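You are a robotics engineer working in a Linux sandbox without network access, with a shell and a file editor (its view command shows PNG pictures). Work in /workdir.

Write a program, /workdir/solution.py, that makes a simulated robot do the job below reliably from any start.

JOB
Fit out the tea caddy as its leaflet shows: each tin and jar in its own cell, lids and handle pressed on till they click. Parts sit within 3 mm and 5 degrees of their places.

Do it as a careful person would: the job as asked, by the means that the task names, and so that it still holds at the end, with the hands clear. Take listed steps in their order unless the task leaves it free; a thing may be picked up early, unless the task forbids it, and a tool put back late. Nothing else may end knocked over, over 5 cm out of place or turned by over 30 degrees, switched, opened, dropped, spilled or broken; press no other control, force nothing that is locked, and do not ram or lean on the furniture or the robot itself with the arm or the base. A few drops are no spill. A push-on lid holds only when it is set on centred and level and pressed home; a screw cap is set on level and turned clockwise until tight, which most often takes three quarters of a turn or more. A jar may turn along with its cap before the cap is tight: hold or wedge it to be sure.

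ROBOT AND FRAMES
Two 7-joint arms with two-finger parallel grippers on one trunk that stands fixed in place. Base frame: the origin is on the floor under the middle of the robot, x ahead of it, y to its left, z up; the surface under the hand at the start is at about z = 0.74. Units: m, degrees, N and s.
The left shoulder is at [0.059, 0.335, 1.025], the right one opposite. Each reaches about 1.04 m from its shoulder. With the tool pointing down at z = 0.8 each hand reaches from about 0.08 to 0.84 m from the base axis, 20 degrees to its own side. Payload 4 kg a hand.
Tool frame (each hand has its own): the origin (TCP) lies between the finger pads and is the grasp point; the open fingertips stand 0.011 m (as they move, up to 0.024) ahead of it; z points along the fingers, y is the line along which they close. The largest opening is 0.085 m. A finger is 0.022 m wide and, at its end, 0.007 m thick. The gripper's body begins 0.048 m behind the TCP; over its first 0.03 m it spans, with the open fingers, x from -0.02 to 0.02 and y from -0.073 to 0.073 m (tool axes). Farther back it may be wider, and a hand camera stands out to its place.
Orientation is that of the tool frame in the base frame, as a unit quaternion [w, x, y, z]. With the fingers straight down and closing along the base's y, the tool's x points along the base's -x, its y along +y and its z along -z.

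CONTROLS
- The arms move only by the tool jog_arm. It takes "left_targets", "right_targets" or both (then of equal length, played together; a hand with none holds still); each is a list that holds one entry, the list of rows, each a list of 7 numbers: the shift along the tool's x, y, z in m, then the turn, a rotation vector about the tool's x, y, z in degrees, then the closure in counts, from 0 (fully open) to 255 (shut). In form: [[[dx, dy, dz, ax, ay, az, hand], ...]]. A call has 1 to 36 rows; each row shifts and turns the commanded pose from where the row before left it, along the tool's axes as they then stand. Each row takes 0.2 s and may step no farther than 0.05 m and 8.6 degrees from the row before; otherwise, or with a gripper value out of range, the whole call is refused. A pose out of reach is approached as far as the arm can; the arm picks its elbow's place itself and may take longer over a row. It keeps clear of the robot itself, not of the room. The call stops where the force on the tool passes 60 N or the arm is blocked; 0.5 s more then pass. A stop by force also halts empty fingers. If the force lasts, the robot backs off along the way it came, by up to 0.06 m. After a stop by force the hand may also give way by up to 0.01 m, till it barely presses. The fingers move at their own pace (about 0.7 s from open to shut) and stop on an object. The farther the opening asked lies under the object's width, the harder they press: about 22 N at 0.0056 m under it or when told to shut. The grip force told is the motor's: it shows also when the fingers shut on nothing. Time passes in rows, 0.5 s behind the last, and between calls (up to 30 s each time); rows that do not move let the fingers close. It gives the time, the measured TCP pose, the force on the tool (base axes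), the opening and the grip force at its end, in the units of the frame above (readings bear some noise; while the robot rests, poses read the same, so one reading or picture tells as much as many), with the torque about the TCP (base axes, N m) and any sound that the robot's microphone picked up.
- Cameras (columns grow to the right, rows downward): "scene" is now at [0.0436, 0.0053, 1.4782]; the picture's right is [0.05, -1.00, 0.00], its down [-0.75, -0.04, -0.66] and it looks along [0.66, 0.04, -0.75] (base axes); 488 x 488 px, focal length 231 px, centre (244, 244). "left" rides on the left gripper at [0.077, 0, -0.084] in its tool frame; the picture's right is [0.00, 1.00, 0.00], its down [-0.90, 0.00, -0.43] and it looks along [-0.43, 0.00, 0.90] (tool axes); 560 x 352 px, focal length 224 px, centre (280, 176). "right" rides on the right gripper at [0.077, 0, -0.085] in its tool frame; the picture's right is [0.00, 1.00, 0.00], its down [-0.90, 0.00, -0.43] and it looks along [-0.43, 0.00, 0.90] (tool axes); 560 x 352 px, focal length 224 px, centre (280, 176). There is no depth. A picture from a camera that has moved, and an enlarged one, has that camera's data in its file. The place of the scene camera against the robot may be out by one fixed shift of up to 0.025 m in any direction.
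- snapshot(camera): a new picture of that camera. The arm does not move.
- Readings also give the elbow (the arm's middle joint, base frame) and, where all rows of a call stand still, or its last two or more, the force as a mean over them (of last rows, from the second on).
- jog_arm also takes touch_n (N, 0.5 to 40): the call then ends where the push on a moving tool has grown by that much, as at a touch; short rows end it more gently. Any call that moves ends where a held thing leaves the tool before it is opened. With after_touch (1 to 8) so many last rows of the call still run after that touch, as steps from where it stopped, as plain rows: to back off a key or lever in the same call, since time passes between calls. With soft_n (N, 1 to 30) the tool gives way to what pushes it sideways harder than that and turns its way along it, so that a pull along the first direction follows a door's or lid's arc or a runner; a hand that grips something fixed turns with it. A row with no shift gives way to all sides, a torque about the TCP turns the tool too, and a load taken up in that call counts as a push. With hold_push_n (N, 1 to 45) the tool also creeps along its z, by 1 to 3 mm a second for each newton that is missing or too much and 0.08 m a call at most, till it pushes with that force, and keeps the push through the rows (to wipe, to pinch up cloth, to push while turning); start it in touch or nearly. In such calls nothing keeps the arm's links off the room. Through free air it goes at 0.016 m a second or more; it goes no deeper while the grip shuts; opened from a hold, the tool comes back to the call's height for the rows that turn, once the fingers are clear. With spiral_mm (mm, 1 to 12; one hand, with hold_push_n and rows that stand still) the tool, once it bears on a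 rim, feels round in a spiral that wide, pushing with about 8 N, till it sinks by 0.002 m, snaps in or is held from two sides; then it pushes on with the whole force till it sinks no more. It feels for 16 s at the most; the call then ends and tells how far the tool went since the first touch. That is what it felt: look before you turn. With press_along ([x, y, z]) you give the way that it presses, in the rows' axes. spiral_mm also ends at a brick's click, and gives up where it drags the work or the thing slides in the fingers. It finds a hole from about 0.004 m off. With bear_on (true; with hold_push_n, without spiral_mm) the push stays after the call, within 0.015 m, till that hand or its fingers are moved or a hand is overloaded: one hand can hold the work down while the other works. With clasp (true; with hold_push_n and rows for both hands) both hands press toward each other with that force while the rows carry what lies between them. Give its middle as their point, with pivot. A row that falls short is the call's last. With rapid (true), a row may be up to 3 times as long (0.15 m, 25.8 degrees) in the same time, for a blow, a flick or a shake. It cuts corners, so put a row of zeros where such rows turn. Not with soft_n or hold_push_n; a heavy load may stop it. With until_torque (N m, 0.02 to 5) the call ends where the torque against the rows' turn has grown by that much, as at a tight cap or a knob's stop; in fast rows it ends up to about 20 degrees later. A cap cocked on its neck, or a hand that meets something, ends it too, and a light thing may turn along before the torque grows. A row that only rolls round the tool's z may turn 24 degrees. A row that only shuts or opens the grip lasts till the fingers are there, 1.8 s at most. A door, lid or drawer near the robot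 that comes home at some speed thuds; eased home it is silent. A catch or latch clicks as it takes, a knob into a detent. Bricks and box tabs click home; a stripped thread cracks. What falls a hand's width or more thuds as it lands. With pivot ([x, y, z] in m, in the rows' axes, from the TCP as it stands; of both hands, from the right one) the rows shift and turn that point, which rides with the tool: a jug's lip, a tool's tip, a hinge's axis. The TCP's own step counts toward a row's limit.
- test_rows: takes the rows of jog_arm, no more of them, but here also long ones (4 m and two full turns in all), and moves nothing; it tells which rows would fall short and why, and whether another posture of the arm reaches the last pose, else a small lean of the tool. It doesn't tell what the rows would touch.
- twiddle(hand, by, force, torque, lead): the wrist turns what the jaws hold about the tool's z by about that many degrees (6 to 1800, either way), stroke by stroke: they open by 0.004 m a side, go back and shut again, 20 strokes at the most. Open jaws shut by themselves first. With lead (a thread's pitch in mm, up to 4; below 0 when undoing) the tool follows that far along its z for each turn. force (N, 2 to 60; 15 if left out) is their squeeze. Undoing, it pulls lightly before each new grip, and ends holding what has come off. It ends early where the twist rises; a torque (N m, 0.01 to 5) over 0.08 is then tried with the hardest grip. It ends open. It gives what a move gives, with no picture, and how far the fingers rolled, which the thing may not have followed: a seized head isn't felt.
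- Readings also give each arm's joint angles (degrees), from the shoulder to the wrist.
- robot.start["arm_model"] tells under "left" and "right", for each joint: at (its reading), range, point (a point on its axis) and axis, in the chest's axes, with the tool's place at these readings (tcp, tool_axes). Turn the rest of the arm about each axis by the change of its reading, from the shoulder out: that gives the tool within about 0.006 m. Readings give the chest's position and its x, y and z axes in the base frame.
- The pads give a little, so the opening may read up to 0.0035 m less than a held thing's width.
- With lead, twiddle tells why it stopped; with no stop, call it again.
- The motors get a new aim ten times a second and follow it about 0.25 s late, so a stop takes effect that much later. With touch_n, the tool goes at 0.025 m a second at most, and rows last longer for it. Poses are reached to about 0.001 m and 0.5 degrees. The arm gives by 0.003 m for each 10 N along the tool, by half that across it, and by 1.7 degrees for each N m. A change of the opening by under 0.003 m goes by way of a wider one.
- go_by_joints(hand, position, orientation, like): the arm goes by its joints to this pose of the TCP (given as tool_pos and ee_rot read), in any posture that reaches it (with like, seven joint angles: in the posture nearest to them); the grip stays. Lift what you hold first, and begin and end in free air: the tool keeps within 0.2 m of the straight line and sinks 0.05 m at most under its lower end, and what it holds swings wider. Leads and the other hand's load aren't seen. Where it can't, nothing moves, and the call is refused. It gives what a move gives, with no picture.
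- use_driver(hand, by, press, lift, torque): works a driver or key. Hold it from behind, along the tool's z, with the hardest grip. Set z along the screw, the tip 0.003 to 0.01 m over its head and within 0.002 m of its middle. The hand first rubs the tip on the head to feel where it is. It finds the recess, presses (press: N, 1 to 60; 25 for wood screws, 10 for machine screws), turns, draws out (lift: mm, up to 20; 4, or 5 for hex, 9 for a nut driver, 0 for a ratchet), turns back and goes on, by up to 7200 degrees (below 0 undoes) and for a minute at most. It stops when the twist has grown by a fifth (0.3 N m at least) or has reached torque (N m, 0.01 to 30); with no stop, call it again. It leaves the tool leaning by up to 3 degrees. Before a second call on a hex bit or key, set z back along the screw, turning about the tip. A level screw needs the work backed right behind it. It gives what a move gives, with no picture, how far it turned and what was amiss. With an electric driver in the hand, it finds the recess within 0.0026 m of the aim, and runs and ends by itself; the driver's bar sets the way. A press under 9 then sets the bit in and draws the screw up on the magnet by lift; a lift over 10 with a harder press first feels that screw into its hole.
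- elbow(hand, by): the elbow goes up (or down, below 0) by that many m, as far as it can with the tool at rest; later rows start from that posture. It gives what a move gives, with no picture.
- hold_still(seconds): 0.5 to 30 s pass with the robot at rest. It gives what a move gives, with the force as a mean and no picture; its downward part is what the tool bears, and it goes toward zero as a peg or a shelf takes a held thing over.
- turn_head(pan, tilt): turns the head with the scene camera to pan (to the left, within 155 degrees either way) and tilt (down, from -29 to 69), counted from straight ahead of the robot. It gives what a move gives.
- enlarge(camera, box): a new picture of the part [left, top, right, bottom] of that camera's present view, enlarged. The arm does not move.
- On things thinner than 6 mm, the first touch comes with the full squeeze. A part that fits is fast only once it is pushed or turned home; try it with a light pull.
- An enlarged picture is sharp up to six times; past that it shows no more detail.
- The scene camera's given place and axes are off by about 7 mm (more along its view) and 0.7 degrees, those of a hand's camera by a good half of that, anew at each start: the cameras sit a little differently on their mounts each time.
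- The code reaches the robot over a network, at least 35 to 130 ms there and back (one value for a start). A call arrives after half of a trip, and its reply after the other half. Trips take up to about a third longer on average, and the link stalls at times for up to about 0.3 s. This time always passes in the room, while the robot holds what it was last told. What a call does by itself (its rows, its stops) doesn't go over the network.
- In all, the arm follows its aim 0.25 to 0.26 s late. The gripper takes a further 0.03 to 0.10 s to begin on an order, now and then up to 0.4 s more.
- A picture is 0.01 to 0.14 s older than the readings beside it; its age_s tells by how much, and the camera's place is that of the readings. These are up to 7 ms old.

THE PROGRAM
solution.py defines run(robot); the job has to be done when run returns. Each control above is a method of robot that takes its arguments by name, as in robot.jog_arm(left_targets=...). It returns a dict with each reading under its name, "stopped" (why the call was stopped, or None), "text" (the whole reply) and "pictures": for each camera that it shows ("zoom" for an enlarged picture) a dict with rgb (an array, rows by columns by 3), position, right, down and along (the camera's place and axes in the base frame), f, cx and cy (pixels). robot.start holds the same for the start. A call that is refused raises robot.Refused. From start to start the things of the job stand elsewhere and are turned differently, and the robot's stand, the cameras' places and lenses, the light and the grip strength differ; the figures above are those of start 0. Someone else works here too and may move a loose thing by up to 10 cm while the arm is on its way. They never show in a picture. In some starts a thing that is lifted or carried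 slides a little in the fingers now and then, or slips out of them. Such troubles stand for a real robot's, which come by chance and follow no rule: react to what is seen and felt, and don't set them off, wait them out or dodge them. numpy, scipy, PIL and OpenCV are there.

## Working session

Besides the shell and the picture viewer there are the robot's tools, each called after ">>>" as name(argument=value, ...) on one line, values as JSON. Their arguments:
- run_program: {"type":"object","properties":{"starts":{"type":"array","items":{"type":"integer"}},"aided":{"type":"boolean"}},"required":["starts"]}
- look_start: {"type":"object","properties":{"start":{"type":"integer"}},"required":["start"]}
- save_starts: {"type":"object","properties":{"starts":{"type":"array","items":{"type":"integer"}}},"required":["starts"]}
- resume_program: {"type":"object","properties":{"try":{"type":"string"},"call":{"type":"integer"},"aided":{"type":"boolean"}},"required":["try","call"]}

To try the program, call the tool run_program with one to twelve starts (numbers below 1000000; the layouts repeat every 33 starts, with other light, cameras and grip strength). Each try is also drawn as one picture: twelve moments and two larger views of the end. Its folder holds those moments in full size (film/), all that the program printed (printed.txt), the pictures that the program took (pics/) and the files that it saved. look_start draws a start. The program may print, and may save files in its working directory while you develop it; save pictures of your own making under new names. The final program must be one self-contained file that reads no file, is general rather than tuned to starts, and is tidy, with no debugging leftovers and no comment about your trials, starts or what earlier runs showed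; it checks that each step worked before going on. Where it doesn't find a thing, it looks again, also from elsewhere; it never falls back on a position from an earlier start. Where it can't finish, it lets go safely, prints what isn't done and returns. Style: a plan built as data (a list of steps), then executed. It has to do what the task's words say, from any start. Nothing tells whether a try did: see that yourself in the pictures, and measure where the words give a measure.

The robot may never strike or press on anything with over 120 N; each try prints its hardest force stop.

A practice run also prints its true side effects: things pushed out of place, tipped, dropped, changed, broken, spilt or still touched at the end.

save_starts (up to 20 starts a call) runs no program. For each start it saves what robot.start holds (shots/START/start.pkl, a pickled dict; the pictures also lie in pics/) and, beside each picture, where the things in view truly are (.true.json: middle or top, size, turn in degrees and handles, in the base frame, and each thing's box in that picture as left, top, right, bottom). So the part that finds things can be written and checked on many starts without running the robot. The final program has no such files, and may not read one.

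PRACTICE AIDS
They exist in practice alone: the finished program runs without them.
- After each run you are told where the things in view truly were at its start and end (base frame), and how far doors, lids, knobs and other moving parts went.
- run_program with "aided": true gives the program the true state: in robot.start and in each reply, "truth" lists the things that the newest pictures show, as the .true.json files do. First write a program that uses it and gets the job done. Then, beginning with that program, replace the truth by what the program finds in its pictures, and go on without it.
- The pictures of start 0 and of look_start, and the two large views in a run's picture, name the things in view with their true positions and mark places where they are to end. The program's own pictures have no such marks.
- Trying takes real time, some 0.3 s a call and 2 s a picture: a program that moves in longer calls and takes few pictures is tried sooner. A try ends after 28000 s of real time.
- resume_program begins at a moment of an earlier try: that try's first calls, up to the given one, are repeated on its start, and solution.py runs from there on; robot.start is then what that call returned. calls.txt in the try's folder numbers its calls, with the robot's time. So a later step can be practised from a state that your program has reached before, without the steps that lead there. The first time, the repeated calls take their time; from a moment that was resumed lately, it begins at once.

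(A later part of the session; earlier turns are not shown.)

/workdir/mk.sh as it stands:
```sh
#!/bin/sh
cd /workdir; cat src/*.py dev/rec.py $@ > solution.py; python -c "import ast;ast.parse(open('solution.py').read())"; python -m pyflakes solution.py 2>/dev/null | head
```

```bash
cd /workdir; cat src/60_grasps.py src/65_hands.py
```

```text
# ---------------------------------------------------------------- choosing grasps

PAD_POINT = 0.006       # how far behind the fingertips a thing is meant to be pinched
# The long divider stands so near the handle that the hand has to come a little askew.
SKEWS = [(0, 0, 0)] + [(a * roll, 0, b * yaw) for roll, yaw in ((3, 2), (3, 4)) for a in (1, -1) for b in (1, -1)]
MEETING_PLACES = [(0.5, 0, 1.0), (0.6, 0, 1.0), (0.42, 0, 0.98)]


@dataclass
class Hold:
    """A way of having a part between the pads."""
    cost: float
    frame: np.ndarray   # the part's frame in the tool frame
    pinch: np.ndarray   # the point midway between the pads' contacts, in the part's frame
    width: float        # the opening that the gripper reads on it
    opening: float      # the opening with which the fingers come to it
    depth: float        # how far the fingertips reach past the pinch
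    room: float = 0.002     # the least gap between the hand and what it is not to touch


@dataclass
class Handling:
    """How a kind of part is gripped and set in."""
    holds: list
    turns: range        # turns about its axis that leave it the same
    entry: float        # how high over its seat it meets the opening
    force: float        # the push that seats it
    clicks: bool = False


@dataclass
class Grasp:
    cost: float
    arm: Arm
    hold: Hold
    tool: np.ndarray    # the tool's pose
    exit: tuple = ()    # the shifts by which a picked thing is drawn out
    taker: object = None    # the grasp of the hand that takes the thing over


def holds(width, opening, height, pitches, rolls=(0,), places=(0,), depth=PAD_POINT):
    """Holds at a height and at places along the part, with the fingers leaning. Height and depth may go by the pitch."""
    found = []
    for x, pitch, roll in itertools.product(places, pitches, rolls):
        z, past = (value(pitch) if callable(value) else value for value in (height, depth))
        tool = pose((x, 0, z), tool_axes(0, pitch, roll)) @ pose(UP * (past - finger_tip(width)))
        cost = 20 * abs(x) + min(abs(pitch) / 25, 3) ** 2 + 0.3 * (pitch < 0) + min(abs(roll) / 15, 3) ** 2
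        found.append(Hold(cost, inv(tool), np.array([x, 0, z]), width, opening, past))
    return found


def tips_at(height):
    """The height of the pinch, for each pitch, at which the fingers' foremost corner is at that height."""
    def pinch(pitch):
        cosine, sine = np.cos(np.radians(pitch)), np.sin(np.radians(pitch))
        return height + PAD_POINT * cosine + np.copysign(0.011 * sine, cosine)
    return pinch


def tips_under(drop):
    """The depth, for each pitch, at which the fingers' lowest corner is that far under the middle of a lying part."""
    return lambda pitch: (drop - 0.011 * abs(np.sin(np.radians(pitch)))) / np.cos(np.radians(pitch))


ROUND, HALF_TURN, SIDEWAYS = range(0, 360, 15), range(0, 360, 180), (90, -90)
LEANS = (0, 15, -15, 30, -30)
PITCHES = (0, 12, -12, 24, -24, 36, -36, 48)
STEEP = PITCHES + (-48, 60, -60, 72, -72)
LYING_BARREL = holds(0.0483, 0.066, 0.022, (90, -90, 110, -110), depth=0.008)

# Each kind's first holds are for a part that stands; the further ones are for one that has fallen.
HANDLING = {
    SHORT_DIVIDER: Handling(holds(0.0045, 0.022, tips_at(0.021), PITCHES)
                            + holds(0.0396, 0.054, 0.02, LEANS, SIDEWAYS, (-0.044, -0.032, 0.032, 0.044), tips_under(0.0014)),
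                            HALF_TURN, 0.032, 7),
    LONG_DIVIDER: Handling(holds(0.0045, 0.018, tips_at(0.021), PITCHES + (52, 56, 62), places=(0, -0.0295, 0.0295))
                           + holds(0.0396, 0.054, 0.02, LEANS, SIDEWAYS, (-0.08, -0.04, -0.02, 0.02, 0.04, 0.08), tips_under(0.0014)),
                           HALF_TURN, 0.04, 7),
    TIN: Handling(holds(0.0483, 0.063, tips_at(0.051), STEEP) + LYING_BARREL, ROUND, 0.04, 5),
    LIDDED_TIN: Handling(holds(0.0503, 0.065, tips_at(0.075), STEEP) + LYING_BARREL, ROUND, 0.04, 5),
    JAR: Handling(holds(0.0425, 0.057, tips_at(0.0575), STEEP) + LYING_BARREL, ROUND, 0.04, 5),
    LID: Handling(holds(0.0503, 0.065, tips_at(0.003), STEEP) + holds(0.0503, 0.065, tips_at(0.0122), (135, -135, 120, -120)),
                  ROUND, 0.011, 14, True),
    HANDLE: Handling(holds(0.0196, 0.04, HANDLE_BAR, (0, 12, -12, 24, -24), (0, 10, -10, 20, -20), depth=0.01)
                     + holds(0.0196, 0.04, HANDLE_BAR, LEANS, SIDEWAYS, (-0.032, 0.032), tips_under(0.007)),
                     HALF_TURN, HANDLE_PIN, 25, True),
}


def cheapest(grasps):
    return min(filter(None, grasps), key=lambda grasp: grasp.cost, default=None)


def backed(tool, length):
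    return tool @ pose(-UP * length)


def nearest_turn(thing, frame, like):
    """The turn about its axis that leaves the thing the same and brings the frame nearest to `like`."""
    yaw = bearing((inv(frame) @ like)[:, 0])
    return 180 * round(yaw / 180) if thing.flat else yaw


def squared(thing, hold, frame):
    """The hold on a thing that was in that frame, as the flat pads force it to be when they close."""
    frame = frame @ upright((0, 0, 0), nearest_turn(thing, frame, hold.frame))
    if thing.kind in (SHORT_DIVIDER, LONG_DIVIDER):
        axis = frame[:3, np.abs(frame[1, :3]).argmax()]
        change = swing(axis, axis * (0, 1, 0))
    else:
        axis = frame[:3, 0 if thing.kind is HANDLE else 2]
        change = swing(axis, axis * (1, 0, 1))
    frame = pose(apply(frame, hold.pinch) * (1, 0, 1), turn(*change) @ frame[:3, :3]) @ pose(-hold.pinch)
    return replace(hold, frame=frame, room=0.0005)


class Planner:
    """Each of picking, placing, relaying and passing gives the best grasp of its sort for an arm and a hold, or None."""

    def __init__(self, world):
        self.world, self.arms = world, world.rig.arms

    def judge(self, options, thing):
        """The cheapest of the options, each a grasp with the (solids, poses) that have to be free for it."""
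        room, ground, best = self.world.solids(thing), self.world.ground(), None
        for grasp, needs in sorted(options, key=lambda option: option[0].cost):
            if best and grasp.cost > best.cost:
                break
            gap = 0.012
            for solids in (solids.moved(frame) for solids, frames in needs for frame in frames):
                gap = solids.gap(room, gap)
                if min(gap, solids.gap(ground, 0.003)) < grasp.hold.room:
                    break
            else:
                best = cheapest([best, replace(grasp, cost=grasp.cost + (0.012 - gap) ** 2 * 4e4)])
        return best

    def choose(self, thing, *uses, arms=None):
        """The cheapest arm and hold for all the uses, each (method, frame). Gives the first use's grasp."""
        best = None
        for hold, arm in itertools.product(sorted(HANDLING[thing.kind].holds, key=lambda hold: hold.cost), arms or self.arms):
            if best and hold.cost + 1 > best.cost:
                break
            grasps = list(itertools.takewhile(bool, (use(arm, thing, frame, hold) for use, frame in uses)))
            if len(grasps) == len(uses):
                best = cheapest([best, replace(grasps[0], cost=hold.cost + sum(grasp.cost for grasp in grasps))])
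        return best

    def picking(self, arm, thing, frame, hold, slack=0):
        """Picking the thing up from the frame."""
        options, tight = [], thing.kind is LONG_DIVIDER
        for yaw, skew in itertools.product(HANDLING[thing.kind].turns, SKEWS if tight else SKEWS[:1]):
            tool = frame @ upright(hold.pinch * (np.cos(np.radians(yaw)), 0, 1)) @ pose(rotation=turn(*skew) @ turn(z=yaw))
            tool = tool @ pose(-hold.pinch) @ inv(hold.frame)
            cost = arm.strain(tool) + (norm(skew) / 3) ** 2 + (0 if thing.flat else (tool[2, 1] / 0.1) ** 2)
            aside = [(UP * 0.024, UP * 0.024 + side * tool[:3, 1], UP * 0.05 + 1.5 * side * tool[:3, 1]) for side in (-0.04, 0.04)]
            for exit in [(UP * 0.03, UP * 0.06)] + aside * tight:
                way_in, way_out = [backed(tool, length) for length in (0, 0.02, 0.04)], [shifted(tool, shift) for shift in exit]
                if tool[2, 2] < -0.2 and all(arm.reaches(stop, slack) for stop in (tool, way_in[-1], way_out[-1])):
                    needs = [(gripper(hold.opening), way_in), (gripper(hold.width), way_out)]
                    options.append((Grasp(cost + len(exit) / 2, arm, hold, tool, exit), needs))
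        return self.judge(options, thing)

    def placing(self, arm, thing, frame, hold, slack=0, turns=None):
        """Setting the thing down at the frame."""
        handling, options = HANDLING[thing.kind], []
        for yaw in turns or handling.turns:
            tool = frame @ upright((0, 0, 0), yaw) @ inv(hold.frame)
            way = [shifted(tool, UP * height) for height in (0, 0.015, 0.03, handling.entry + 0.02)]
            if tool[2, 2] < -0.2 and arm.reaches(way[0], slack) and arm.reaches(way[-1], slack):
                options.append((Grasp(arm.strain(tool), arm, hold, tool), [(gripper(hold.width + 0.007), way)]))
        return self.judge(options, thing)

    def free_spots(self, thing, near, stance=pose()):
        """Free and level places for the thing in that stance, on the table or on the rack, the nearest first."""
        world, standing = self.world, stance[2, 2] > 0.9
        room, yaws = world.solids(thing), [0] if standing and not thing.flat else range(0, 180, 30)
        frames = [upright(point + UP * world.floor(point), yaw) @ stance
                  for point in grid((0.33, -0.42, 0), (0.74, 0.56, 0), 0.04) for yaw in yaws]
        if standing and thing.kind is HANDLE:
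            frames = [world.rack.frame]
        if standing and thing.kind is LONG_DIVIDER:
            frames += [world.rack.frame @ upright((0, y, RACK_TOP), yaw) for y in (0.115, 0.135) for yaw in (0, -9, 9)]
        for frame in sorted(frames, key=lambda frame: norm((frame[:3, 3] - near)[:2])):
            on_rack = standing and (thing.kind is HANDLE or frame[2, 3] > TABLE + RACK_TOP)
            if thing.kind.solids.moved(shifted(frame, UP * 0.042 * on_rack)).gap(room, 0.02) >= 0.02:
                yield frame

    def clearing(self, arm):
        """Setting the held thing down anywhere, upright or else as it may lie."""
        thing = arm.held
        for rotation in [turn()] + FALLEN[thing.kind]:
            for spot in itertools.islice(self.free_spots(thing, thing.middle, thing.kind.resting(rotation)), 60):
                if grasp := self.placing(arm, thing, spot, arm.hold):
                    return grasp
        raise Trouble(f"there is no spot for the {thing.name}")

    def relaying(self, arm, thing, goal, hold):
        """Standing the thing on a spot from which it can be taken again for the goal."""
        if hold.frame[2, 2] > -0.2 or thing.kind is HANDLE:
            return None
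        place, near, found = self.choose(thing, (self.placing, goal)), (2 * thing.middle + goal[:3, 3]) / 3, []
        for spot in itertools.islice(self.free_spots(thing, near), 150) if place else ():
            detour = 10 * norm((spot[:3, 3] - near)[:2])
            if found and (len(found) > 12 or detour + 2 > cheapest(found).cost):
                break
            down = self.placing(arm, thing, spot, hold)
            up = down and self.picking(place.arm, thing, spot, place.hold)
            if up:
                found.append(replace(down, cost=down.cost + up.cost + detour))
        return cheapest(found)

    def passing(self, arm, thing, goal, hold):
        """Holding the thing out to the other hand, which takes it in a hold that suits the goal."""
        handling, best = HANDLING[thing.kind], None
        for taken in sorted(handling.holds, key=lambda hold: hold.cost):
            if best and taken.cost + 2 > best.cost:
                break
            for yaw in handling.turns[::1 if thing.flat else 2] if self.placing(arm.other, thing, goal, taken) else ():
                taker = hold.frame @ upright((0, 0, 0), yaw) @ inv(taken.frame)
                ways = [backed(taker, length) for length in (0, 0.03, 0.06, 0.1)] + [pose(UP * 0.03) @ taker]
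                gap = min(gripper(taken.opening).moved(frame).gap(gripper(hold.opening), 0.012) for frame in ways)
                if gap > 0.004:
                    best = cheapest([best, self.meeting(arm, thing, hold, Grasp(taken.cost + (0.012 - gap) * 400, arm.other, taken, taker))])
        return best

    def meeting(self, arm, thing, hold, taker):
        """Where the hands meet, given the taker's pose in the giver's frame: each leans in from its own side."""
        between, apart = unit(UP + taker.tool[:3, 2]), unit(UP - taker.tool[:3, 2])
        axes = np.array([np.cross(between, apart) * arm.sign, apart * arm.sign, between])
        options, load = [], gripper(hold.width) + thing.kind.solids.moved(hold.frame)
        for place, yaw, lean_out in itertools.product(MEETING_PLACES, (0, -20, 20, -40, 40), (0, 20, -20)):
            give = pose(place, turn(z=yaw) @ turn(y=-lean_out) @ FINGERS_DOWN @ (axes * [[np.linalg.det(axes)], [1], [1]]))
            take = give @ taker.tool
            if all(one.reaches(backed(tool, length)) for one, tool in ((arm, give), (arm.other, take)) for length in (0, 0.1)):
                cost = taker.cost + arm.strain(give) + arm.other.strain(take) + (yaw / 40) ** 2
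                grasp = Grasp(cost, arm, hold, give, taker=replace(taker, tool=take))
                options.append((grasp, [(load, [give]), (gripper(taker.hold.opening), [take])]))
        return self.judge(options, thing)


# ---------------------------------------------------------------- handling

class Handler:
    """Picks things up, stands them down and passes them from hand to hand."""

    def __init__(self, world):
        self.world, self.rig, self.planner = world, world.rig, Planner(world)

    def fetch(self, part, goal):
        """Gets such a part into a hand, in a hold that suits the goal. Gives that arm."""
        planner = self.planner
        for _ in range(6):
            arm = next((arm for arm in self.rig.arms if arm.held), None)
            if not arm:
                self.pick(*self.choose(part, goal))
            elif arm.held.name != part:
                self.put_down(planner.clearing(arm))
            elif planner.placing(arm, arm.held, goal, arm.hold, SLACK / 2):
                return arm
            elif grasp := planner.relaying(arm, arm.held, goal, arm.hold):
                self.put_down(grasp)
            elif grasp := planner.passing(arm, arm.held, goal, arm.hold):
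                self.hand_over(grasp)
            else:
                self.put_down(planner.clearing(arm))
        raise Trouble(f"no hold on the {part} was reached that suits its place")

    def choose(self, part, goal):
        """Which of the parts of that name to pick up, and how."""
        planner = self.planner
        things = sorted((thing for thing in self.world.loose if thing.name == part), key=lambda thing: norm(thing.middle - goal[:3, 3]))
        for use, thing in itertools.product((planner.placing, planner.relaying, planner.passing), things):
            if grasp := planner.choose(thing, (planner.picking, thing.frame), (use, goal)):
                return thing, grasp
        raise Trouble(f"no grip on the {part} is free" if things else f"no {part} is in sight")

    def pick(self, thing, grasp):
        """Grips the thing, after two looks on the way. It is drawn out with the hand's next travel."""
        world, arm, hold = self.world, grasp.arm, grasp.hold
        world.park(arm.other)
        arm.grip(hold.opening)
        world.travel(arm, arm.drawn_in(backed(grasp.tool, 0.11)))
        near = [other for other in world.loose if norm(other.middle - thing.middle) < 0.17 and (other is thing or not world.in_rack(other))]
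        self.check(near, self.rig.look(arm, [thing.middle], 0.2))
        grasp = self.planner.picking(arm, thing, thing.frame, hold) or self.planner.picking(arm, thing, thing.frame, hold, SLACK)
        if not grasp:
            raise Trouble(f"the grip on the {thing.name} is not free")
        relative = inv(thing.frame) @ grasp.tool
        world.travel(arm, backed(grasp.tool, 0.04))
        self.check([thing], self.rig.look(arm, thing.solids.wire))
        world.lose(thing)
        self.close_on(arm, thing, hold, thing.frame @ relative)
        world.lost.remove(thing)
        arm.way_out = [shifted(arm.aim, shift) for shift in grasp.exit]

    def check(self, things, picture):
        if changed := self.world.check(things, [picture]):
            raise Trouble(f"the {changed[0].name} is not as it was")

    def close_on(self, arm, thing, hold, tool):
        """Feels its way in to the thing and grips it. Beside a thin one, the fingertips first touch the ground."""
        arm.way_out = [backed(tool, 0.04)]
        arm.move(backed(tool, 0.03))
        if hold.depth < 0.003:
            arm.feel(backed(tool, -0.007), 3, 0.003)
            tool = backed(arm.aim, finger_tip(hold.width) - finger_tip(hold.opening))
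        elif arm.feel(tool, 4):
            raise Trouble(f"the fingers met something on their way to the {thing.name}")
        arm.move(tool)
        arm.grip(0)
        if abs(arm.read("grip_width") - hold.width) > 0.003:
            arm.grip(hold.opening)
            raise Trouble(f"the fingers did not close on the {thing.name}")
        arm.held, arm.hold = thing, squared(thing, hold, inv(arm.pose) @ thing.frame)

    def hand_over(self, grasp):
        world, thing, giver, taker, hold = self.world, grasp.arm.held, grasp.arm, grasp.taker.arm, grasp.taker.hold
        relative = inv(grasp.tool @ giver.hold.frame) @ grasp.taker.tool
        world.park(taker)
        world.travel(giver, grasp.tool)
        taker.grip(hold.opening)
        for length, lookers in ((0.1, (giver, taker)), (0.04, (taker,))):
            world.travel(taker, backed(thing.frame @ relative, length))
            if world.measure_hold(giver, [self.rig.look(arm, thing.solids.wire) for arm in lookers]) is False:
                raise Trouble(f"the {thing.name} is not seen in the hand")
        self.close_on(taker, thing, hold, thing.frame @ relative)
        giver.held, giver.way_out, taker.way_out = None, [backed(giver.aim, 0.1)], []
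        giver.grip(giver.hold.opening)
        world.park(giver)

    def check_hold(self, arm, closely=False):
        """Sees how the held thing sits. One that is flat or has slid is also looked at from the side."""
        thing, before, closely = arm.held, arm.held.solids.wire, closely or arm.held.flat
        pictures = [self.rig.look(arm, before, 0.025)] + (self.world.view_across(arm) if closely else [])
        found = self.world.measure_hold(arm, pictures)
        if not closely and (not found or norm(thing.solids.wire - before, axis=1).max() > 0.005):
            self.check_hold(arm, True)
        elif found is False:
            raise Trouble(f"the {thing.name} is not seen in the hand")

    def tool_for(self, arm, goal, like=None):
        """The tool's pose for setting the held thing down at the goal; turned as in `like`, if that is given."""
        leeway = (SLACK / 2, None) if like is None else (SLACK, [nearest_turn(arm.held, goal, like @ arm.hold.frame)])
        grasp = self.planner.placing(arm, arm.held, goal, arm.hold, *leeway)
        if not grasp:
            raise Trouble(f"the {arm.held.name} can't be set down in this hold")
        return grasp.tool

    def put_down(self, grasp):
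        arm, spot = grasp.arm, grasp.tool @ grasp.hold.frame
        self.world.travel(arm, shifted(grasp.tool, UP * 0.025))
        self.check_hold(arm)
        tool = self.tool_for(arm, spot, grasp.tool)
        self.world.travel(arm, shifted(tool, UP * 0.008))
        arm.way_out = [shifted(tool, UP * 0.025)]
        if not arm.lower(tool[2, 3] - 0.012, 2):
            raise Trouble(f"the {arm.held.name} found no footing")
        self.world.loose.append(arm.held)
        arm.held.frame = shifted(spot, (arm.held.frame - spot)[:3, 3] * (1, 1, 0))
        self.release(arm)

    @staticmethod
    def release(arm):
        arm.held, arm.way_out = None, [shifted(arm.aim, UP * 0.04)]
        arm.grip(arm.hold.width + 0.007)
        arm.leave()
```

```bash
cd /workdir; cat src/70_steps.py; cat dev/rec.py; cat st.sh dl.sh cl.sh
```

```text
# ---------------------------------------------------------------- the job

@dataclass(eq=False)
class Step:
    part: str
    place: np.ndarray   # the part's frame in the caddy's
    onto: str = ""      # the tin that a lid goes on

    def __str__(self):
        return f"{self.part} on the {self.onto}" if self.onto else self.part


TEAS, PANTRY = ("black tea", "green tea", "mint tea", "lemon tea"), ("coffee", "cocoa", "sugar", "honey")
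COLUMNS, BACK_ROW, FRONT_ROW = (np.arange(4) - 1.5) * CELL_PITCH, CELL_PITCH / 2, -CELL_PITCH / 2
LID_SEAT, HANDLE_SEAT = 0.082, 0.023

PLAN = [
    *(Step("short divider", upright((x, 0, CADDY_FLOOR), 90)) for x in (-CELL_PITCH, 0, CELL_PITCH)),
    Step("long divider", upright((0, 0, CADDY_FLOOR))),
    *(Step(tea, upright((x, BACK_ROW, CADDY_FLOOR))) for tea, x in zip(TEAS, COLUMNS)),
    *(Step("lid", upright((x, BACK_ROW, LID_SEAT)), tea) for tea, x in zip(TEAS, COLUMNS)),
    *(Step(jar, upright((x, FRONT_ROW, CADDY_FLOOR))) for jar, x in zip(PANTRY, COLUMNS)),
    Step("handle", upright((0, 0, HANDLE_SEAT))),
]
ATTEMPTS = 8            # at any one step
CENTRED = 0.0008        # a round part is let go of this near to its cell's middle
OFF_CENTRE = 0.0023     # and is centred again where it is seen farther off than this
OFF_PLACE = 0.003       # the same, after several attempts or once the handle is in the way
RISEN = 0.005           # a flat part that is seen this far over its seat is set in again


class Fitter:
    """Carries out the steps."""

    def __init__(self, robot):
        self.rig = Rig(robot)
        self.world = World(self.rig)
        self.handler = Handler(self.world)
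        self.done = {}      # the steps that are done, with the part that each has left in the caddy
        self.attempts = Counter()

    def pending(self):
        return [step for step in PLAN if step not in self.done]

    def base(self, step):
        """The thing that the step's part goes into or onto."""
        return next((thing for thing in self.world.seated if thing.name == step.onto), self.world.caddy)

    def goal(self, step):
        goal = self.world.caddy.frame @ step.place
        return shifted(goal, (self.base(step).middle - goal[:3, 3]) * (1, 1, 0)) if step.onto else goal

    def carry_out(self, step):
        arm = self.handler.fetch(step.part, self.goal(step))
        self.insert(arm, step)
        self.inspect(arm)

    def recover(self):
        """Takes the hands out of the way, and sees where everything is now."""
        for arm in self.rig.arms:
            arm.aim = arm.pose
            if arm.held and arm.empty:
                self.world.lost.append(arm.held)
                arm.held = None
                arm.grip(arm.read("grip_width") + 0.007)
        self.world.search()

    def withdraw(self):
        """Sets down what is still held and takes the hands clear."""
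        for arm in self.rig.arms:
            try:
                arm.aim = arm.pose
                if arm.held and arm.empty:
                    arm.held = None
                if arm.held:
                    self.handler.put_down(self.handler.planner.clearing(arm))
                self.world.park(arm)
            except Trouble as trouble:
                print(trouble)

    # ---- setting in

    def insert(self, arm, step):
        thing, goal = arm.held, self.goal(step)
        self.rig.sounds.clear()
        in_cell = not thing.flat and not step.onto and norm((thing.frame - goal)[:3, 3]) < 0.008
        if not in_cell and not self.bring_home(arm, step):
            raise Trouble(f"the {thing.name} does not go home")
        if not thing.flat:
            self.centre(arm, self.world.caddy.frame @ step.place)
        if step.onto:
            self.base(step).kind, self.done[step] = LIDDED_TIN, None
        else:
            thing.frame, self.done[step] = self.goal(step), thing
            self.world.seated.append(thing)
        self.handler.release(arm)

    def bring_home(self, arm, step):
        """Carries the held part over its place, lines it up and pushes it in. Tells whether it is home."""
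        entry = HANDLING[arm.held.kind].entry
        tool = self.handler.tool_for(arm, self.goal(step))
        self.world.travel(arm, shifted(tool, UP * (entry + 0.07)))
        tool = self.line_up(arm, step, tool, check_base=bool(step.onto))
        for failures in range(4):
            self.world.travel(arm, shifted(tool, UP * (entry + 0.012)))
            tool = self.line_up(arm, step, tool, closely=failures > 1)
            arm.way_out = [shifted(tool, UP * (entry + 0.012))]
            if self.enter(arm, tool) and self.press(arm, tool):
                return True
        return False

    def line_up(self, arm, step, tool, check_base=False, closely=False):
        """Looks at the place and at the held part. Gives the tool's pose at which the part is home."""
        world = self.world
        pictures = [self.rig.look(arm, world.caddy.solids.wire)]
        if not world.measure(world.caddy, pictures):
            pictures = [self.rig.look(None, world.caddy.solids.wire)]
            world.check_caddy(pictures)
        if check_base and world.measure(self.base(step), pictures) is False:
            raise Trouble(f"the {step.onto} is not in its cell")
        self.handler.check_hold(arm, closely)
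        return self.handler.tool_for(arm, self.goal(step), tool)

    @staticmethod
    def enter(arm, tool):
        """Feels the held part into its opening. Tells whether it is in."""
        entry = HANDLING[arm.held.kind].entry
        guided = tool[2, 3] + min(entry, CADDY_RIM - CADDY_FLOOR) - 0.005
        for _ in range(2):
            arm.move(shifted(tool, UP * (entry + 0.004)), 0.01)
        while arm.pose[2, 3] > guided and arm.lower(guided - 0.002, 2):
            stuck = arm.pose[2, 3]
            if stuck > guided:
                arm.rummage(0.002)
            if arm.pose[2, 3] > max(guided, stuck - 0.002):
                return False
        return True

    def press(self, arm, tool):
        """Pushes the held part to the end of its way. Tells whether it is home."""
        handling, seat = HANDLING[arm.held.kind], tool[2, 3]
        for force in (handling.force, 1.5 * handling.force):
            arm.lower(seat - 0.015, force)
            if self.rig.clicks() if handling.clicks else abs(arm.pose[2, 3] - seat) < 0.003:
                return True
        return False

    @staticmethod
    def centre(arm, place):
        """Shifts a round part, just off the floor, to the middle of its cell."""
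        tool = shifted(arm.pose, (place - arm.held.frame)[:3, 3] * (1, 1, 0) + UP * 0.001)
        for _ in range(5):
            if norm((place - arm.held.frame)[:2, 3]) > CENTRED:
                arm.move(tool)

    # ---- checking

    def inspect(self, arm):
        """Measures the parts in the caddy. The steps of those that sit badly in two views are to be done again."""
        world, steps = self.world, [step for step in PLAN if self.done.get(step)]
        hidden = [step for step in steps[:-1] if self.done[step].flat and any(not thing.flat for thing in world.seated)]
        misses = {step: [] for step in reversed(steps) if step not in hidden}
        for choice in range(2):
            pictures = world.view_caddy(arm, choice) if misses else []
            world.check_caddy(pictures)
            for step in list(misses) if pictures else ():
                misses[step] += self.miss(step, pictures)
                if misses[step] and norm(np.mean(misses[step], 0)) < 1:
                    del misses[step]
        for step, seen in misses.items():
            print(f"the {step} does not sit well and is set in again")
            world.seated.remove(self.done[step])
            (world.loose if seen else world.lost).append(self.done.pop(step))

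    def miss(self, step, pictures):
        """How far the step's part is seen off its place, in shares of what is allowed; as a list, empty where it is gone."""
        thing, goal = self.done[step], self.goal(step)
        if thing.flat:
            found = self.world.measure_in_plane(thing, pictures, goal[:3, :3])
            miss = UP * max(0, (thing.solids.wire - apply(goal, thing.kind.solids.wire))[:, 2].max()) / RISEN
            thing.frame = goal if miss[2] < 1 else thing.frame
        else:
            found = self.world.measure(thing, pictures)
            miss = (thing.frame - goal)[:3, 3] / (OFF_CENTRE if self.pending() and self.attempts[step] < 4 else OFF_PLACE)
        return [] if found is False else [miss]


def run(robot):
    fitter, troubled = Fitter(robot), False
    while fitter.pending() and fitter.attempts[fitter.pending()[0]] < ATTEMPTS:
        step = fitter.pending()[0]
        fitter.attempts[step] += 1
        try:
            if not fitter.world.surveyed:
                fitter.world.survey()
            elif troubled:
                fitter.recover()
            troubled = False
            fitter.carry_out(step)
        except Trouble as trouble:
            print(f"{step}: {trouble}")
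            troubled = True
    fitter.withdraw()
    print("Not done: " + ", ".join(map(str, fitter.pending())) if fitter.pending() else "The caddy is fitted out.")


# ---- development wrapper
import pickle, time as _time, os as _os, traceback as _tb, builtins as _b
LOG=open('log.txt','w')
np.set_printoptions(precision=1,suppress=True,linewidth=200)
def log(*a): _b.print(*a,file=LOG,flush=True)
def print(*a): log('PRINT',*a)
class Recorder:
    def __init__(s,robot):
        s.robot=robot; s.start=robot.start; s.Refused=robot.Refused; s.n=0; s.f=open('calls.pkl','wb'); s.dump('start',{},robot.start); s.truth=None; s.t=0
    def dump(s,name,kw,r):
        if isinstance(r,dict):
            r=dict(r); r['pictures']={k:{a:b for a,b in v.items() if a!='rgb'} for k,v in (r.get('pictures') or {}).items()}
        pickle.dump((s.n,name,kw,r),s.f); s.f.flush()
    def __getattr__(s,name):
        def f(**kw):
            s.n+=1
            try: r=getattr(s.robot,name)(**kw)
            except s.Refused as e:
                s.dump(name,kw,str(e)); log(s.n,name,'REFUSED',e); raise
            s.truth=r.get('truth') or s.truth; s.t=r.get('time_s',s.t)
            s.dump(name,kw,r); describe(s.n,name,kw,r); return r
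        return f
def describe(n,name,kw,r):
    side='left' if 'left_targets' in kw else 'right' if 'right_targets' in kw else kw.get('hand')
    extra={k:str(v)[:150] for k,v in r.items() if not k.startswith(('left_','right_','chest','head','time_s','text','pictures','truth','left joints','right joints','stopped','stops')) and v and 'of its own' not in k}
    opt={k:v for k,v in kw.items() if k in('touch_n','hold_push_n','camera','soft_n')}
    if name=='test_rows':
        if any('short' in k for k in extra): log(n,name,extra)
    elif side: log(n,r.get('time_s'),name[:3],side[0],len(kw.get(side+'_targets',[[]])[0]),opt or '',r[side+'_tool_pos'],'F',r[side+'_force'],'w',r[side+'_grip_width'],(r['stopped'] or '')[28:70],extra or '')
    else: log(n,name,opt,extra or '')
REC=None
def vs_truth(t):
    tr=[x for x in (REC.truth or []) if isinstance(x,dict) and (t.name in x['name'])and 'centre' in x]
    if not tr or t.frame is None: return ''
    x=min(tr,key=lambda x:norm(x['centre']-t.middle))
    return f"err {(t.middle-x['centre'])*1000} yaw {0 if t.kind.bands else wrap(2*(bearing(t.frame[:,0])-x['yaw']))/2:.1f} lean {lean(t.frame):.1f}/{x['tilt']}"
_measure=World.measure
_support=support; SUP=[]
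def support(*a,**k):
    r=_support(*a,**k); SUP.append(round(float(r),2)); return r
def measure(self,thing,pictures,*a,**k):
    f=thing.frame; m=thing.middle; SUP.clear(); r=_measure(self,thing,pictures,*a,**k)
    held=any(arm.held is thing for arm in self.rig.arms)
    log('   M','held' if held else '',thing.name,r,SUP,'d',(thing.middle-m)*1000,turn_vector(thing.frame@inv(f)),vs_truth(thing)); return r
World.measure=measure
def logged(name):
    old=getattr(World,name)
    def f(self,*a):
        before=list(self.lost); t0=_time.process_time(); old(self,*a)
        if before: log('   D',name,[(t.name,(t.middle*1000).round().tolist(),round(lean(t.frame)),vs_truth(t)) for t in before if t not in self.lost],'lost',[t.name for t in self.lost],'cpu',round(_time.process_time()-t0))
    setattr(World,name,f)
logged('detect'); logged('detect_fallen')
_ex=World.examine
def examine(self,guess):
    log('   EXAMINE',guess.name,guess.middle*1000,round(lean(guess.frame)),vs_truth(guess)); SUP.clear(); r=_ex(self,guess); log('   EXAMINED',*((r.middle*1000,round(lean(r.frame)),vs_truth(r)) if r else ('None',)),'cpu',round(_time.process_time())); return r
World.examine=examine
def hlog(name):
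    old=getattr(Handler,name)
    def f(self,*a):
        g=a[-1]; t=inv(g.hold.frame); log('   >>',name,g.arm.side,'cost',round(g.cost,1),'pinch',g.hold.pinch*1000,'tool z in part',t[:3,2].round(2).tolist(),'at',g.tool[:3,3]*1000,'cpu',round(_time.process_time())); return old(self,*a)
    setattr(Handler,name,f)
for _n in ('pick','put_down','hand_over'): hlog(_n)
KINDS=dict(RACK=RACK,LEAFLET=LEAFLET,CADDY=CADDY,HANDLE=HANDLE,TRAY=TRAY,SHORT_DIVIDER=SHORT_DIVIDER,LONG_DIVIDER=LONG_DIVIDER,TIN=TIN,LIDDED_TIN=LIDDED_TIN,JAR=JAR,LID=LID)
def freeze(x):
    if isinstance(x,Thing): return ('T',x.name,next(k for k,v in KINDS.items() if v is x.kind),x.frame)
    if isinstance(x,Solids): return ('S',vars(x))
    return [freeze(y) for y in x] if isinstance(x,list) else x
def thaw(x):
    if isinstance(x,tuple) and x[0]=='T': return Thing(x[1],KINDS[x[2]],x[3])
    if isinstance(x,tuple) and x[0]=='S': return Solids(**x[1])
    return [thaw(y) for y in x] if isinstance(x,list) else x
def save_state(f):
    st=dict(world={k:freeze(v) for k,v in vars(f.world).items() if k not in('rig','head_turns')},cams=[(c.correction,c.white) for c in (f.rig.left.camera,f.rig.right.camera,f.rig.head)],arms=[(a.aim,a.closure,freeze(a.held),a.hold and vars(a.hold),a.way_out) for a in f.rig.arms],done={PLAN.index(s):t and f.world.seated.index(t) for s,t in f.done.items()})
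    pickle.dump(st,open(f'state{REC.n}.pkl','wb'))
_carry=Fitter.carry_out
def carry(self,step):
    k=[s is step for s in PLAN].index(True); save_state(self); log(f'== STEP {k} {step.part} call {REC.n} t {REC.t} cpu {_time.process_time():.0f}'); return _carry(self,step)
Fitter.carry_out=carry
_rec=Fitter.recover
def recover(self):
    save_state(self); log(f'== RECOVER call {REC.n}'); return _rec(self)
Fitter.recover=recover
_ti=Trouble.__init__
def ti(self,*a): log('!! TROUBLE',*a); _ti(self,*a)
Trouble.__init__=ti
_centre=Fitter.inspect
def inspect(self,arm):
    _centre(self,arm); log('   OFF',' '.join(f"{t.name[:5]} {norm((t.frame-self.goal(s))[:3,3])*1000:.1f}" for s,t in self.done.items() if t and not t.flat))
Fitter.inspect=inspect
_press=Fitter.press
def press(self,arm,tool):
    r=_press(self,arm,tool); log('   PRESS',arm.held.name,r,((arm.pose-tool)[:3,3]*1000),self.rig.sounds); return r
Fitter.press=press
RESUME=None
_fi=Fitter.__init__
def fi(self,robot):
    if not RESUME: return _fi(self,robot)
    start,now,st=pickle.loads(__import__('base64').b64decode(RESUME)); mine=robot.start
    for v in start['pictures'].values(): v['rgb']=np.zeros(v['shape'],np.uint8)
    robot.start=start; _fi(self,robot); self.rig.readings.update(now); self.rig.readings.update(mine)
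    for k,v in st['world'].items(): setattr(self.world,k,thaw(v))
    self.world.surveyed=True
    for c,(a,b) in zip((self.rig.left.camera,self.rig.right.camera,self.rig.head),st['cams']): c.correction,c.white=a,b
    for a,x in zip(self.rig.arms,st['arms']): a.aim,a.closure,a.held,a.hold,a.way_out=x[0],x[1],thaw(x[2]),x[3] and Hold(**x[3]),x[4]
    self.done={PLAN[k]:None if v is None else self.world.seated[v] for k,v in st['done'].items()}
Fitter.__init__=fi
_run=run
def run(robot):
    global REC
    REC=Recorder(robot); t0=_time.time()
    try: _run(REC)
    except Exception as e: log(_tb.format_exc()); _b.print('EXC',str(e)[:80])
    log('== END',REC.n,REC.t,'cpu',round(_time.process_time()),'real',round(_time.time()-t0))
#!/bin/sh
# st.sh runprefix : short status of runs
for d in runs/$1*; do echo "## $d: $(grep -c '== STEP' $d/log.txt) steps, $(grep '== END' $d/log.txt)"; awk '/== STEP/{s=$3} /PRINT|Traceback|Error/{print "  [" s "] " substr($0,1,150)}' $d/log.txt | uniq -c | head -${2:-12}; done
#!/bin/sh
# dl.sh run [n] : drop-related log lines
grep -E "DROP|EXAMIN|>> |TROUBLE|GIVE UP|FAILED|  D .*\[\(|Traceback|== END" runs/$1/log.txt | sed -e 's/  */ /g' -e 's/tool z in part/tz/' -e 's/ cpu.*//' -e 's/ yaw 0.0//' -e 's/!! TROUBLE the/!!/' -e 's/pinch \[[^]]*\]//' -e 's/short divider/SD/g' -e 's/long divider/LD/g'| cut -c1-130 | awk '/DROP|!!/{p=1} p' | uniq -c | sed -e 's/^ *1 //' | head -${2:-40}
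#!/bin/sh
# cl.sh run fromcall tocall [width]
awk -v a=$2 -v b=$3 '$1 ~ /^[0-9]+$/ {n=$1} n>=a && n<=b' runs/$1/log.txt | grep -v -E "^[0-9]+ (enlarge|snapshot)" | sed -e 's/: the force on the tool changed by as mu.*/TOUCH/' -e "s/{'touch_n': \([0-9]*\)}/t\1/" -e "s/{'hold_push_n': \([0-9]*\)}/push\1/" -e 's/d)TOUCH/TOUCH/' -e 's/, / /g' -e 's/  */ /g' -e 's/ yaw 0.0//' -e 's/tool z in part/tz/' | cut -c1-${4:-140}
```

```bash
cd /workdir; ./mk.sh; cat t10.py | head -50; ls runs | tail -3; cat t25.py
```

```text
from lib import *
import time
rig,_=pictures('runs/013_start7')
def kind_of(k): return JAR if 'jar' in k else LID if 'lid' in k else TIN
def true_world(s):
    T=truth(s); w=World(rig); v=T['long divider']['centre']; c=T['tea caddy']
    w.caddy=Thing('caddy',CADDY,upright([*c['centre'][:2],.74],c['yaw']))
    h=Thing('handle',HANDLE,upright([v[0]+.041,v[1],.745],90)); w.trays=[Thing('t',TRAY,upright([v[0]-.061,v[1]+d,.74])) for d in (0,-.63)]
    leaf=Thing('l',LEAFLET,upright([v[0]+.214,v[1]-.316,.74])); far,left=v[0]+.274,v[1]+.246
    fence = Solids.box((far, -1, TABLE), (far + 0.1, 1, 1.6)) + Solids.box((0, left, TABLE), (far, left + 0.1, 1.6))
    w.leaflet=leaf; w.fence=fence.only([0,1]); w.rack=Thing('rack',RACK,h.frame); w.loose=[Thing(n,k,h.frame@p) for n,k,p in RACK_PLACES]
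    for k,x in T.items():
        if 'jar' in k or 'tin' in k: w.loose.append(Thing('lid' if 'lid' in k else k[:-4],kind_of(k),upright([*x['centre'][:2],x['foot_top_z'][0]])))
    return w
X=[-.0885,-.0295,.0295,.0885]
PL=[('short divider',upright((x,0,.01),90)) for x in (-.059,0,.059)]+[('long divider',upright((0,0,.01)))]+[(n,upright((x,.0295,.01))) for n,x in zip(('black tea','green tea','mint tea','lemon tea'),X)]+[('lid',upright((x,.0295,.082))) for x in X]+[(n,upright((x,-.0295,.01))) for n,x in zip(('coffee','cocoa','sugar','honey'),X)]+[('handle',upright((0,0,.023)))]
def desc(g):
    t=inv(g.hold.frame); return f"{g.arm.side[0].upper()}{np.degrees(np.arctan2(t[0,2],-t[2,2])):.0f}"+(f"r{np.degrees(np.arcsin(t[1,2])):.0f}" if abs(t[1,2])>.05 else '')+(f"x{g.hold.pinch[0]*1000:.0f}" if g.hold.pinch[0] else '')+(f'/{g.cost:.0f}' if g.cost>6 else '')
def plan(w,n,goal):
    h=Handler(w); pl=h.planner
    try: t,g=h.choose(n,goal)
    except Trouble as e: return None,f'[{n} FAIL]'
    out=desc(g)
    if not pl.placing(g.arm,t,goal,g.hold):
        r=pl.relaying(g.arm,t,goal,g.hold)
        if r: out=f"[{n[:3]} {out} relay {(r.tool@r.hold.frame)[:2,3].round(2)}]"
        else: r=pl.passing(g.arm,t,goal,g.hold); out=f"[{n[:3]} {out} pass {desc(r.taker)}]"
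    return t,out
if __name__=='__main__':
  for s in map(int,sys.argv[1:]):
    w=true_world(s); out=[]; t0=time.time()
    for n,p in PL[:int(os.environ.get('N',99))]:
        goal=w.caddy.frame@p; c=[t for t in w.loose if t.name==n]
        if not c: w.seated.append(Thing(n,LID,goal)); continue
        t,o=plan(w,n,goal); out.append(o); t=t or c[0]
        w.loose.remove(t); t.frame=goal; w.seated.append(t)
    print(s,' '.join(out),round(time.time()-t0),flush=True)
019_start54
019_start55
019_start56
# lid flip test, and the rank of the true guess among the head's candidates
from t22 import *
if sys.argv[1]=='lid':
  for run in sys.argv[2:]:
    S=states(run); out=[]
    for a,b in zip(S,S[1:]):
        st=pickle.load(open(f'runs/{run}/state{a}.pkl','rb'))
        if not any(x[1]=='lid' for x in st['world']['loose']): continue
        if 'w' not in dir() or cur!=run: rig,P=pictures('runs/'+run); cur=run
        for c,(x,y) in zip((rig.left.camera,rig.right.camera,rig.head),st['cams']): c.correction,c.white=x,y
        w=World(rig); th=lambda x: Thing(x[1],globals()[x[2]],x[3]) if isinstance(x,tuple) and x[0]=='T' else Solids(**x[1]) if isinstance(x,tuple) else [th(y) for y in x] if isinstance(x,list) else x
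        for k,v in st['world'].items(): setattr(w,k,th(v))
        for n,p in list(P.items(a,b))[:2] if a>S[0] else P.items(5,10):
            for t in w.loose:
                if t.kind is LID and w.measure(t,[p]): d=evidence(t.turned_over(),[p],w.solids(t))-evidence(t,[p],w.solids(t)); out.append(d if d<5 else f'{d}@{n}')
    print(run,len(out),sorted(x for x in out if isinstance(x,int))[-8:],[x for x in out if isinstance(x,str)],flush=True)
else:
  for run in sys.argv[2:]:
    L=open(f'runs/{run}/log.txt').read(); done=set()
    for e in events(run):
        if e['state'] in done: continue
        done.add(e['state']); k=L.index(f"== RECOVER call {e['state']}\n")
        if 'slipped' not in L[k-120:k] or e['name'] not in L[k-120:k]: continue
        w,P,scene,kind=setup(e); t=w.was_held[0]; T=[x for x in true_things(run,e['scene'][0],e['scene'][-1]) if e['name'] in x['name'] and x['tilt']>5]
        if not T: print(run[-2:],t.name,'no truth'); continue
        x=min(T,key=lambda x:norm(x['centre']-t.middle)); out=[]
        for reach in (.15,.5):
            t0=time.time(); G=w.fallen_guesses(t,scene,reach); G=[g for k,g in enumerate(G) if all(norm(g.middle-o.middle)>.05 for o in G[:k])]
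            out.append(([round(norm(g.middle-x['centre'])*1000) for g in G[:4]],round(time.time()-t0)))
            if min(out[-1][0][:3],default=99)<45: break
        print(run[-2:],t.name,x['centre'],x['tilt'],'moved',round(norm((x['centre']-t.middle)[:2])*1000),out,flush=True)
```

```bash
cd /workdir; timeout 400 python t10.py 0 7 16 2>&1 | tail -8
```

```text
0 L0 L0 L0 [lon L56/16 relay [0.62 0.41]] R0 L0 R0 R36 R12 L0 R0 L0 R12 R0 R24 L0r-10 10
7 L0 L0 L0 [lon L56/17 relay [0.62 0.41]] R24 R12 L0 R24 L12 R12 R0 R12 R0 R0 L0 L0r-10 10
16 L0 L0 L0 [lon L56/16 relay [0.62 0.41]] L0 R12 L12 R24 L0 R24 R0 L24 L12 R0 R0 L0r-10 10
```

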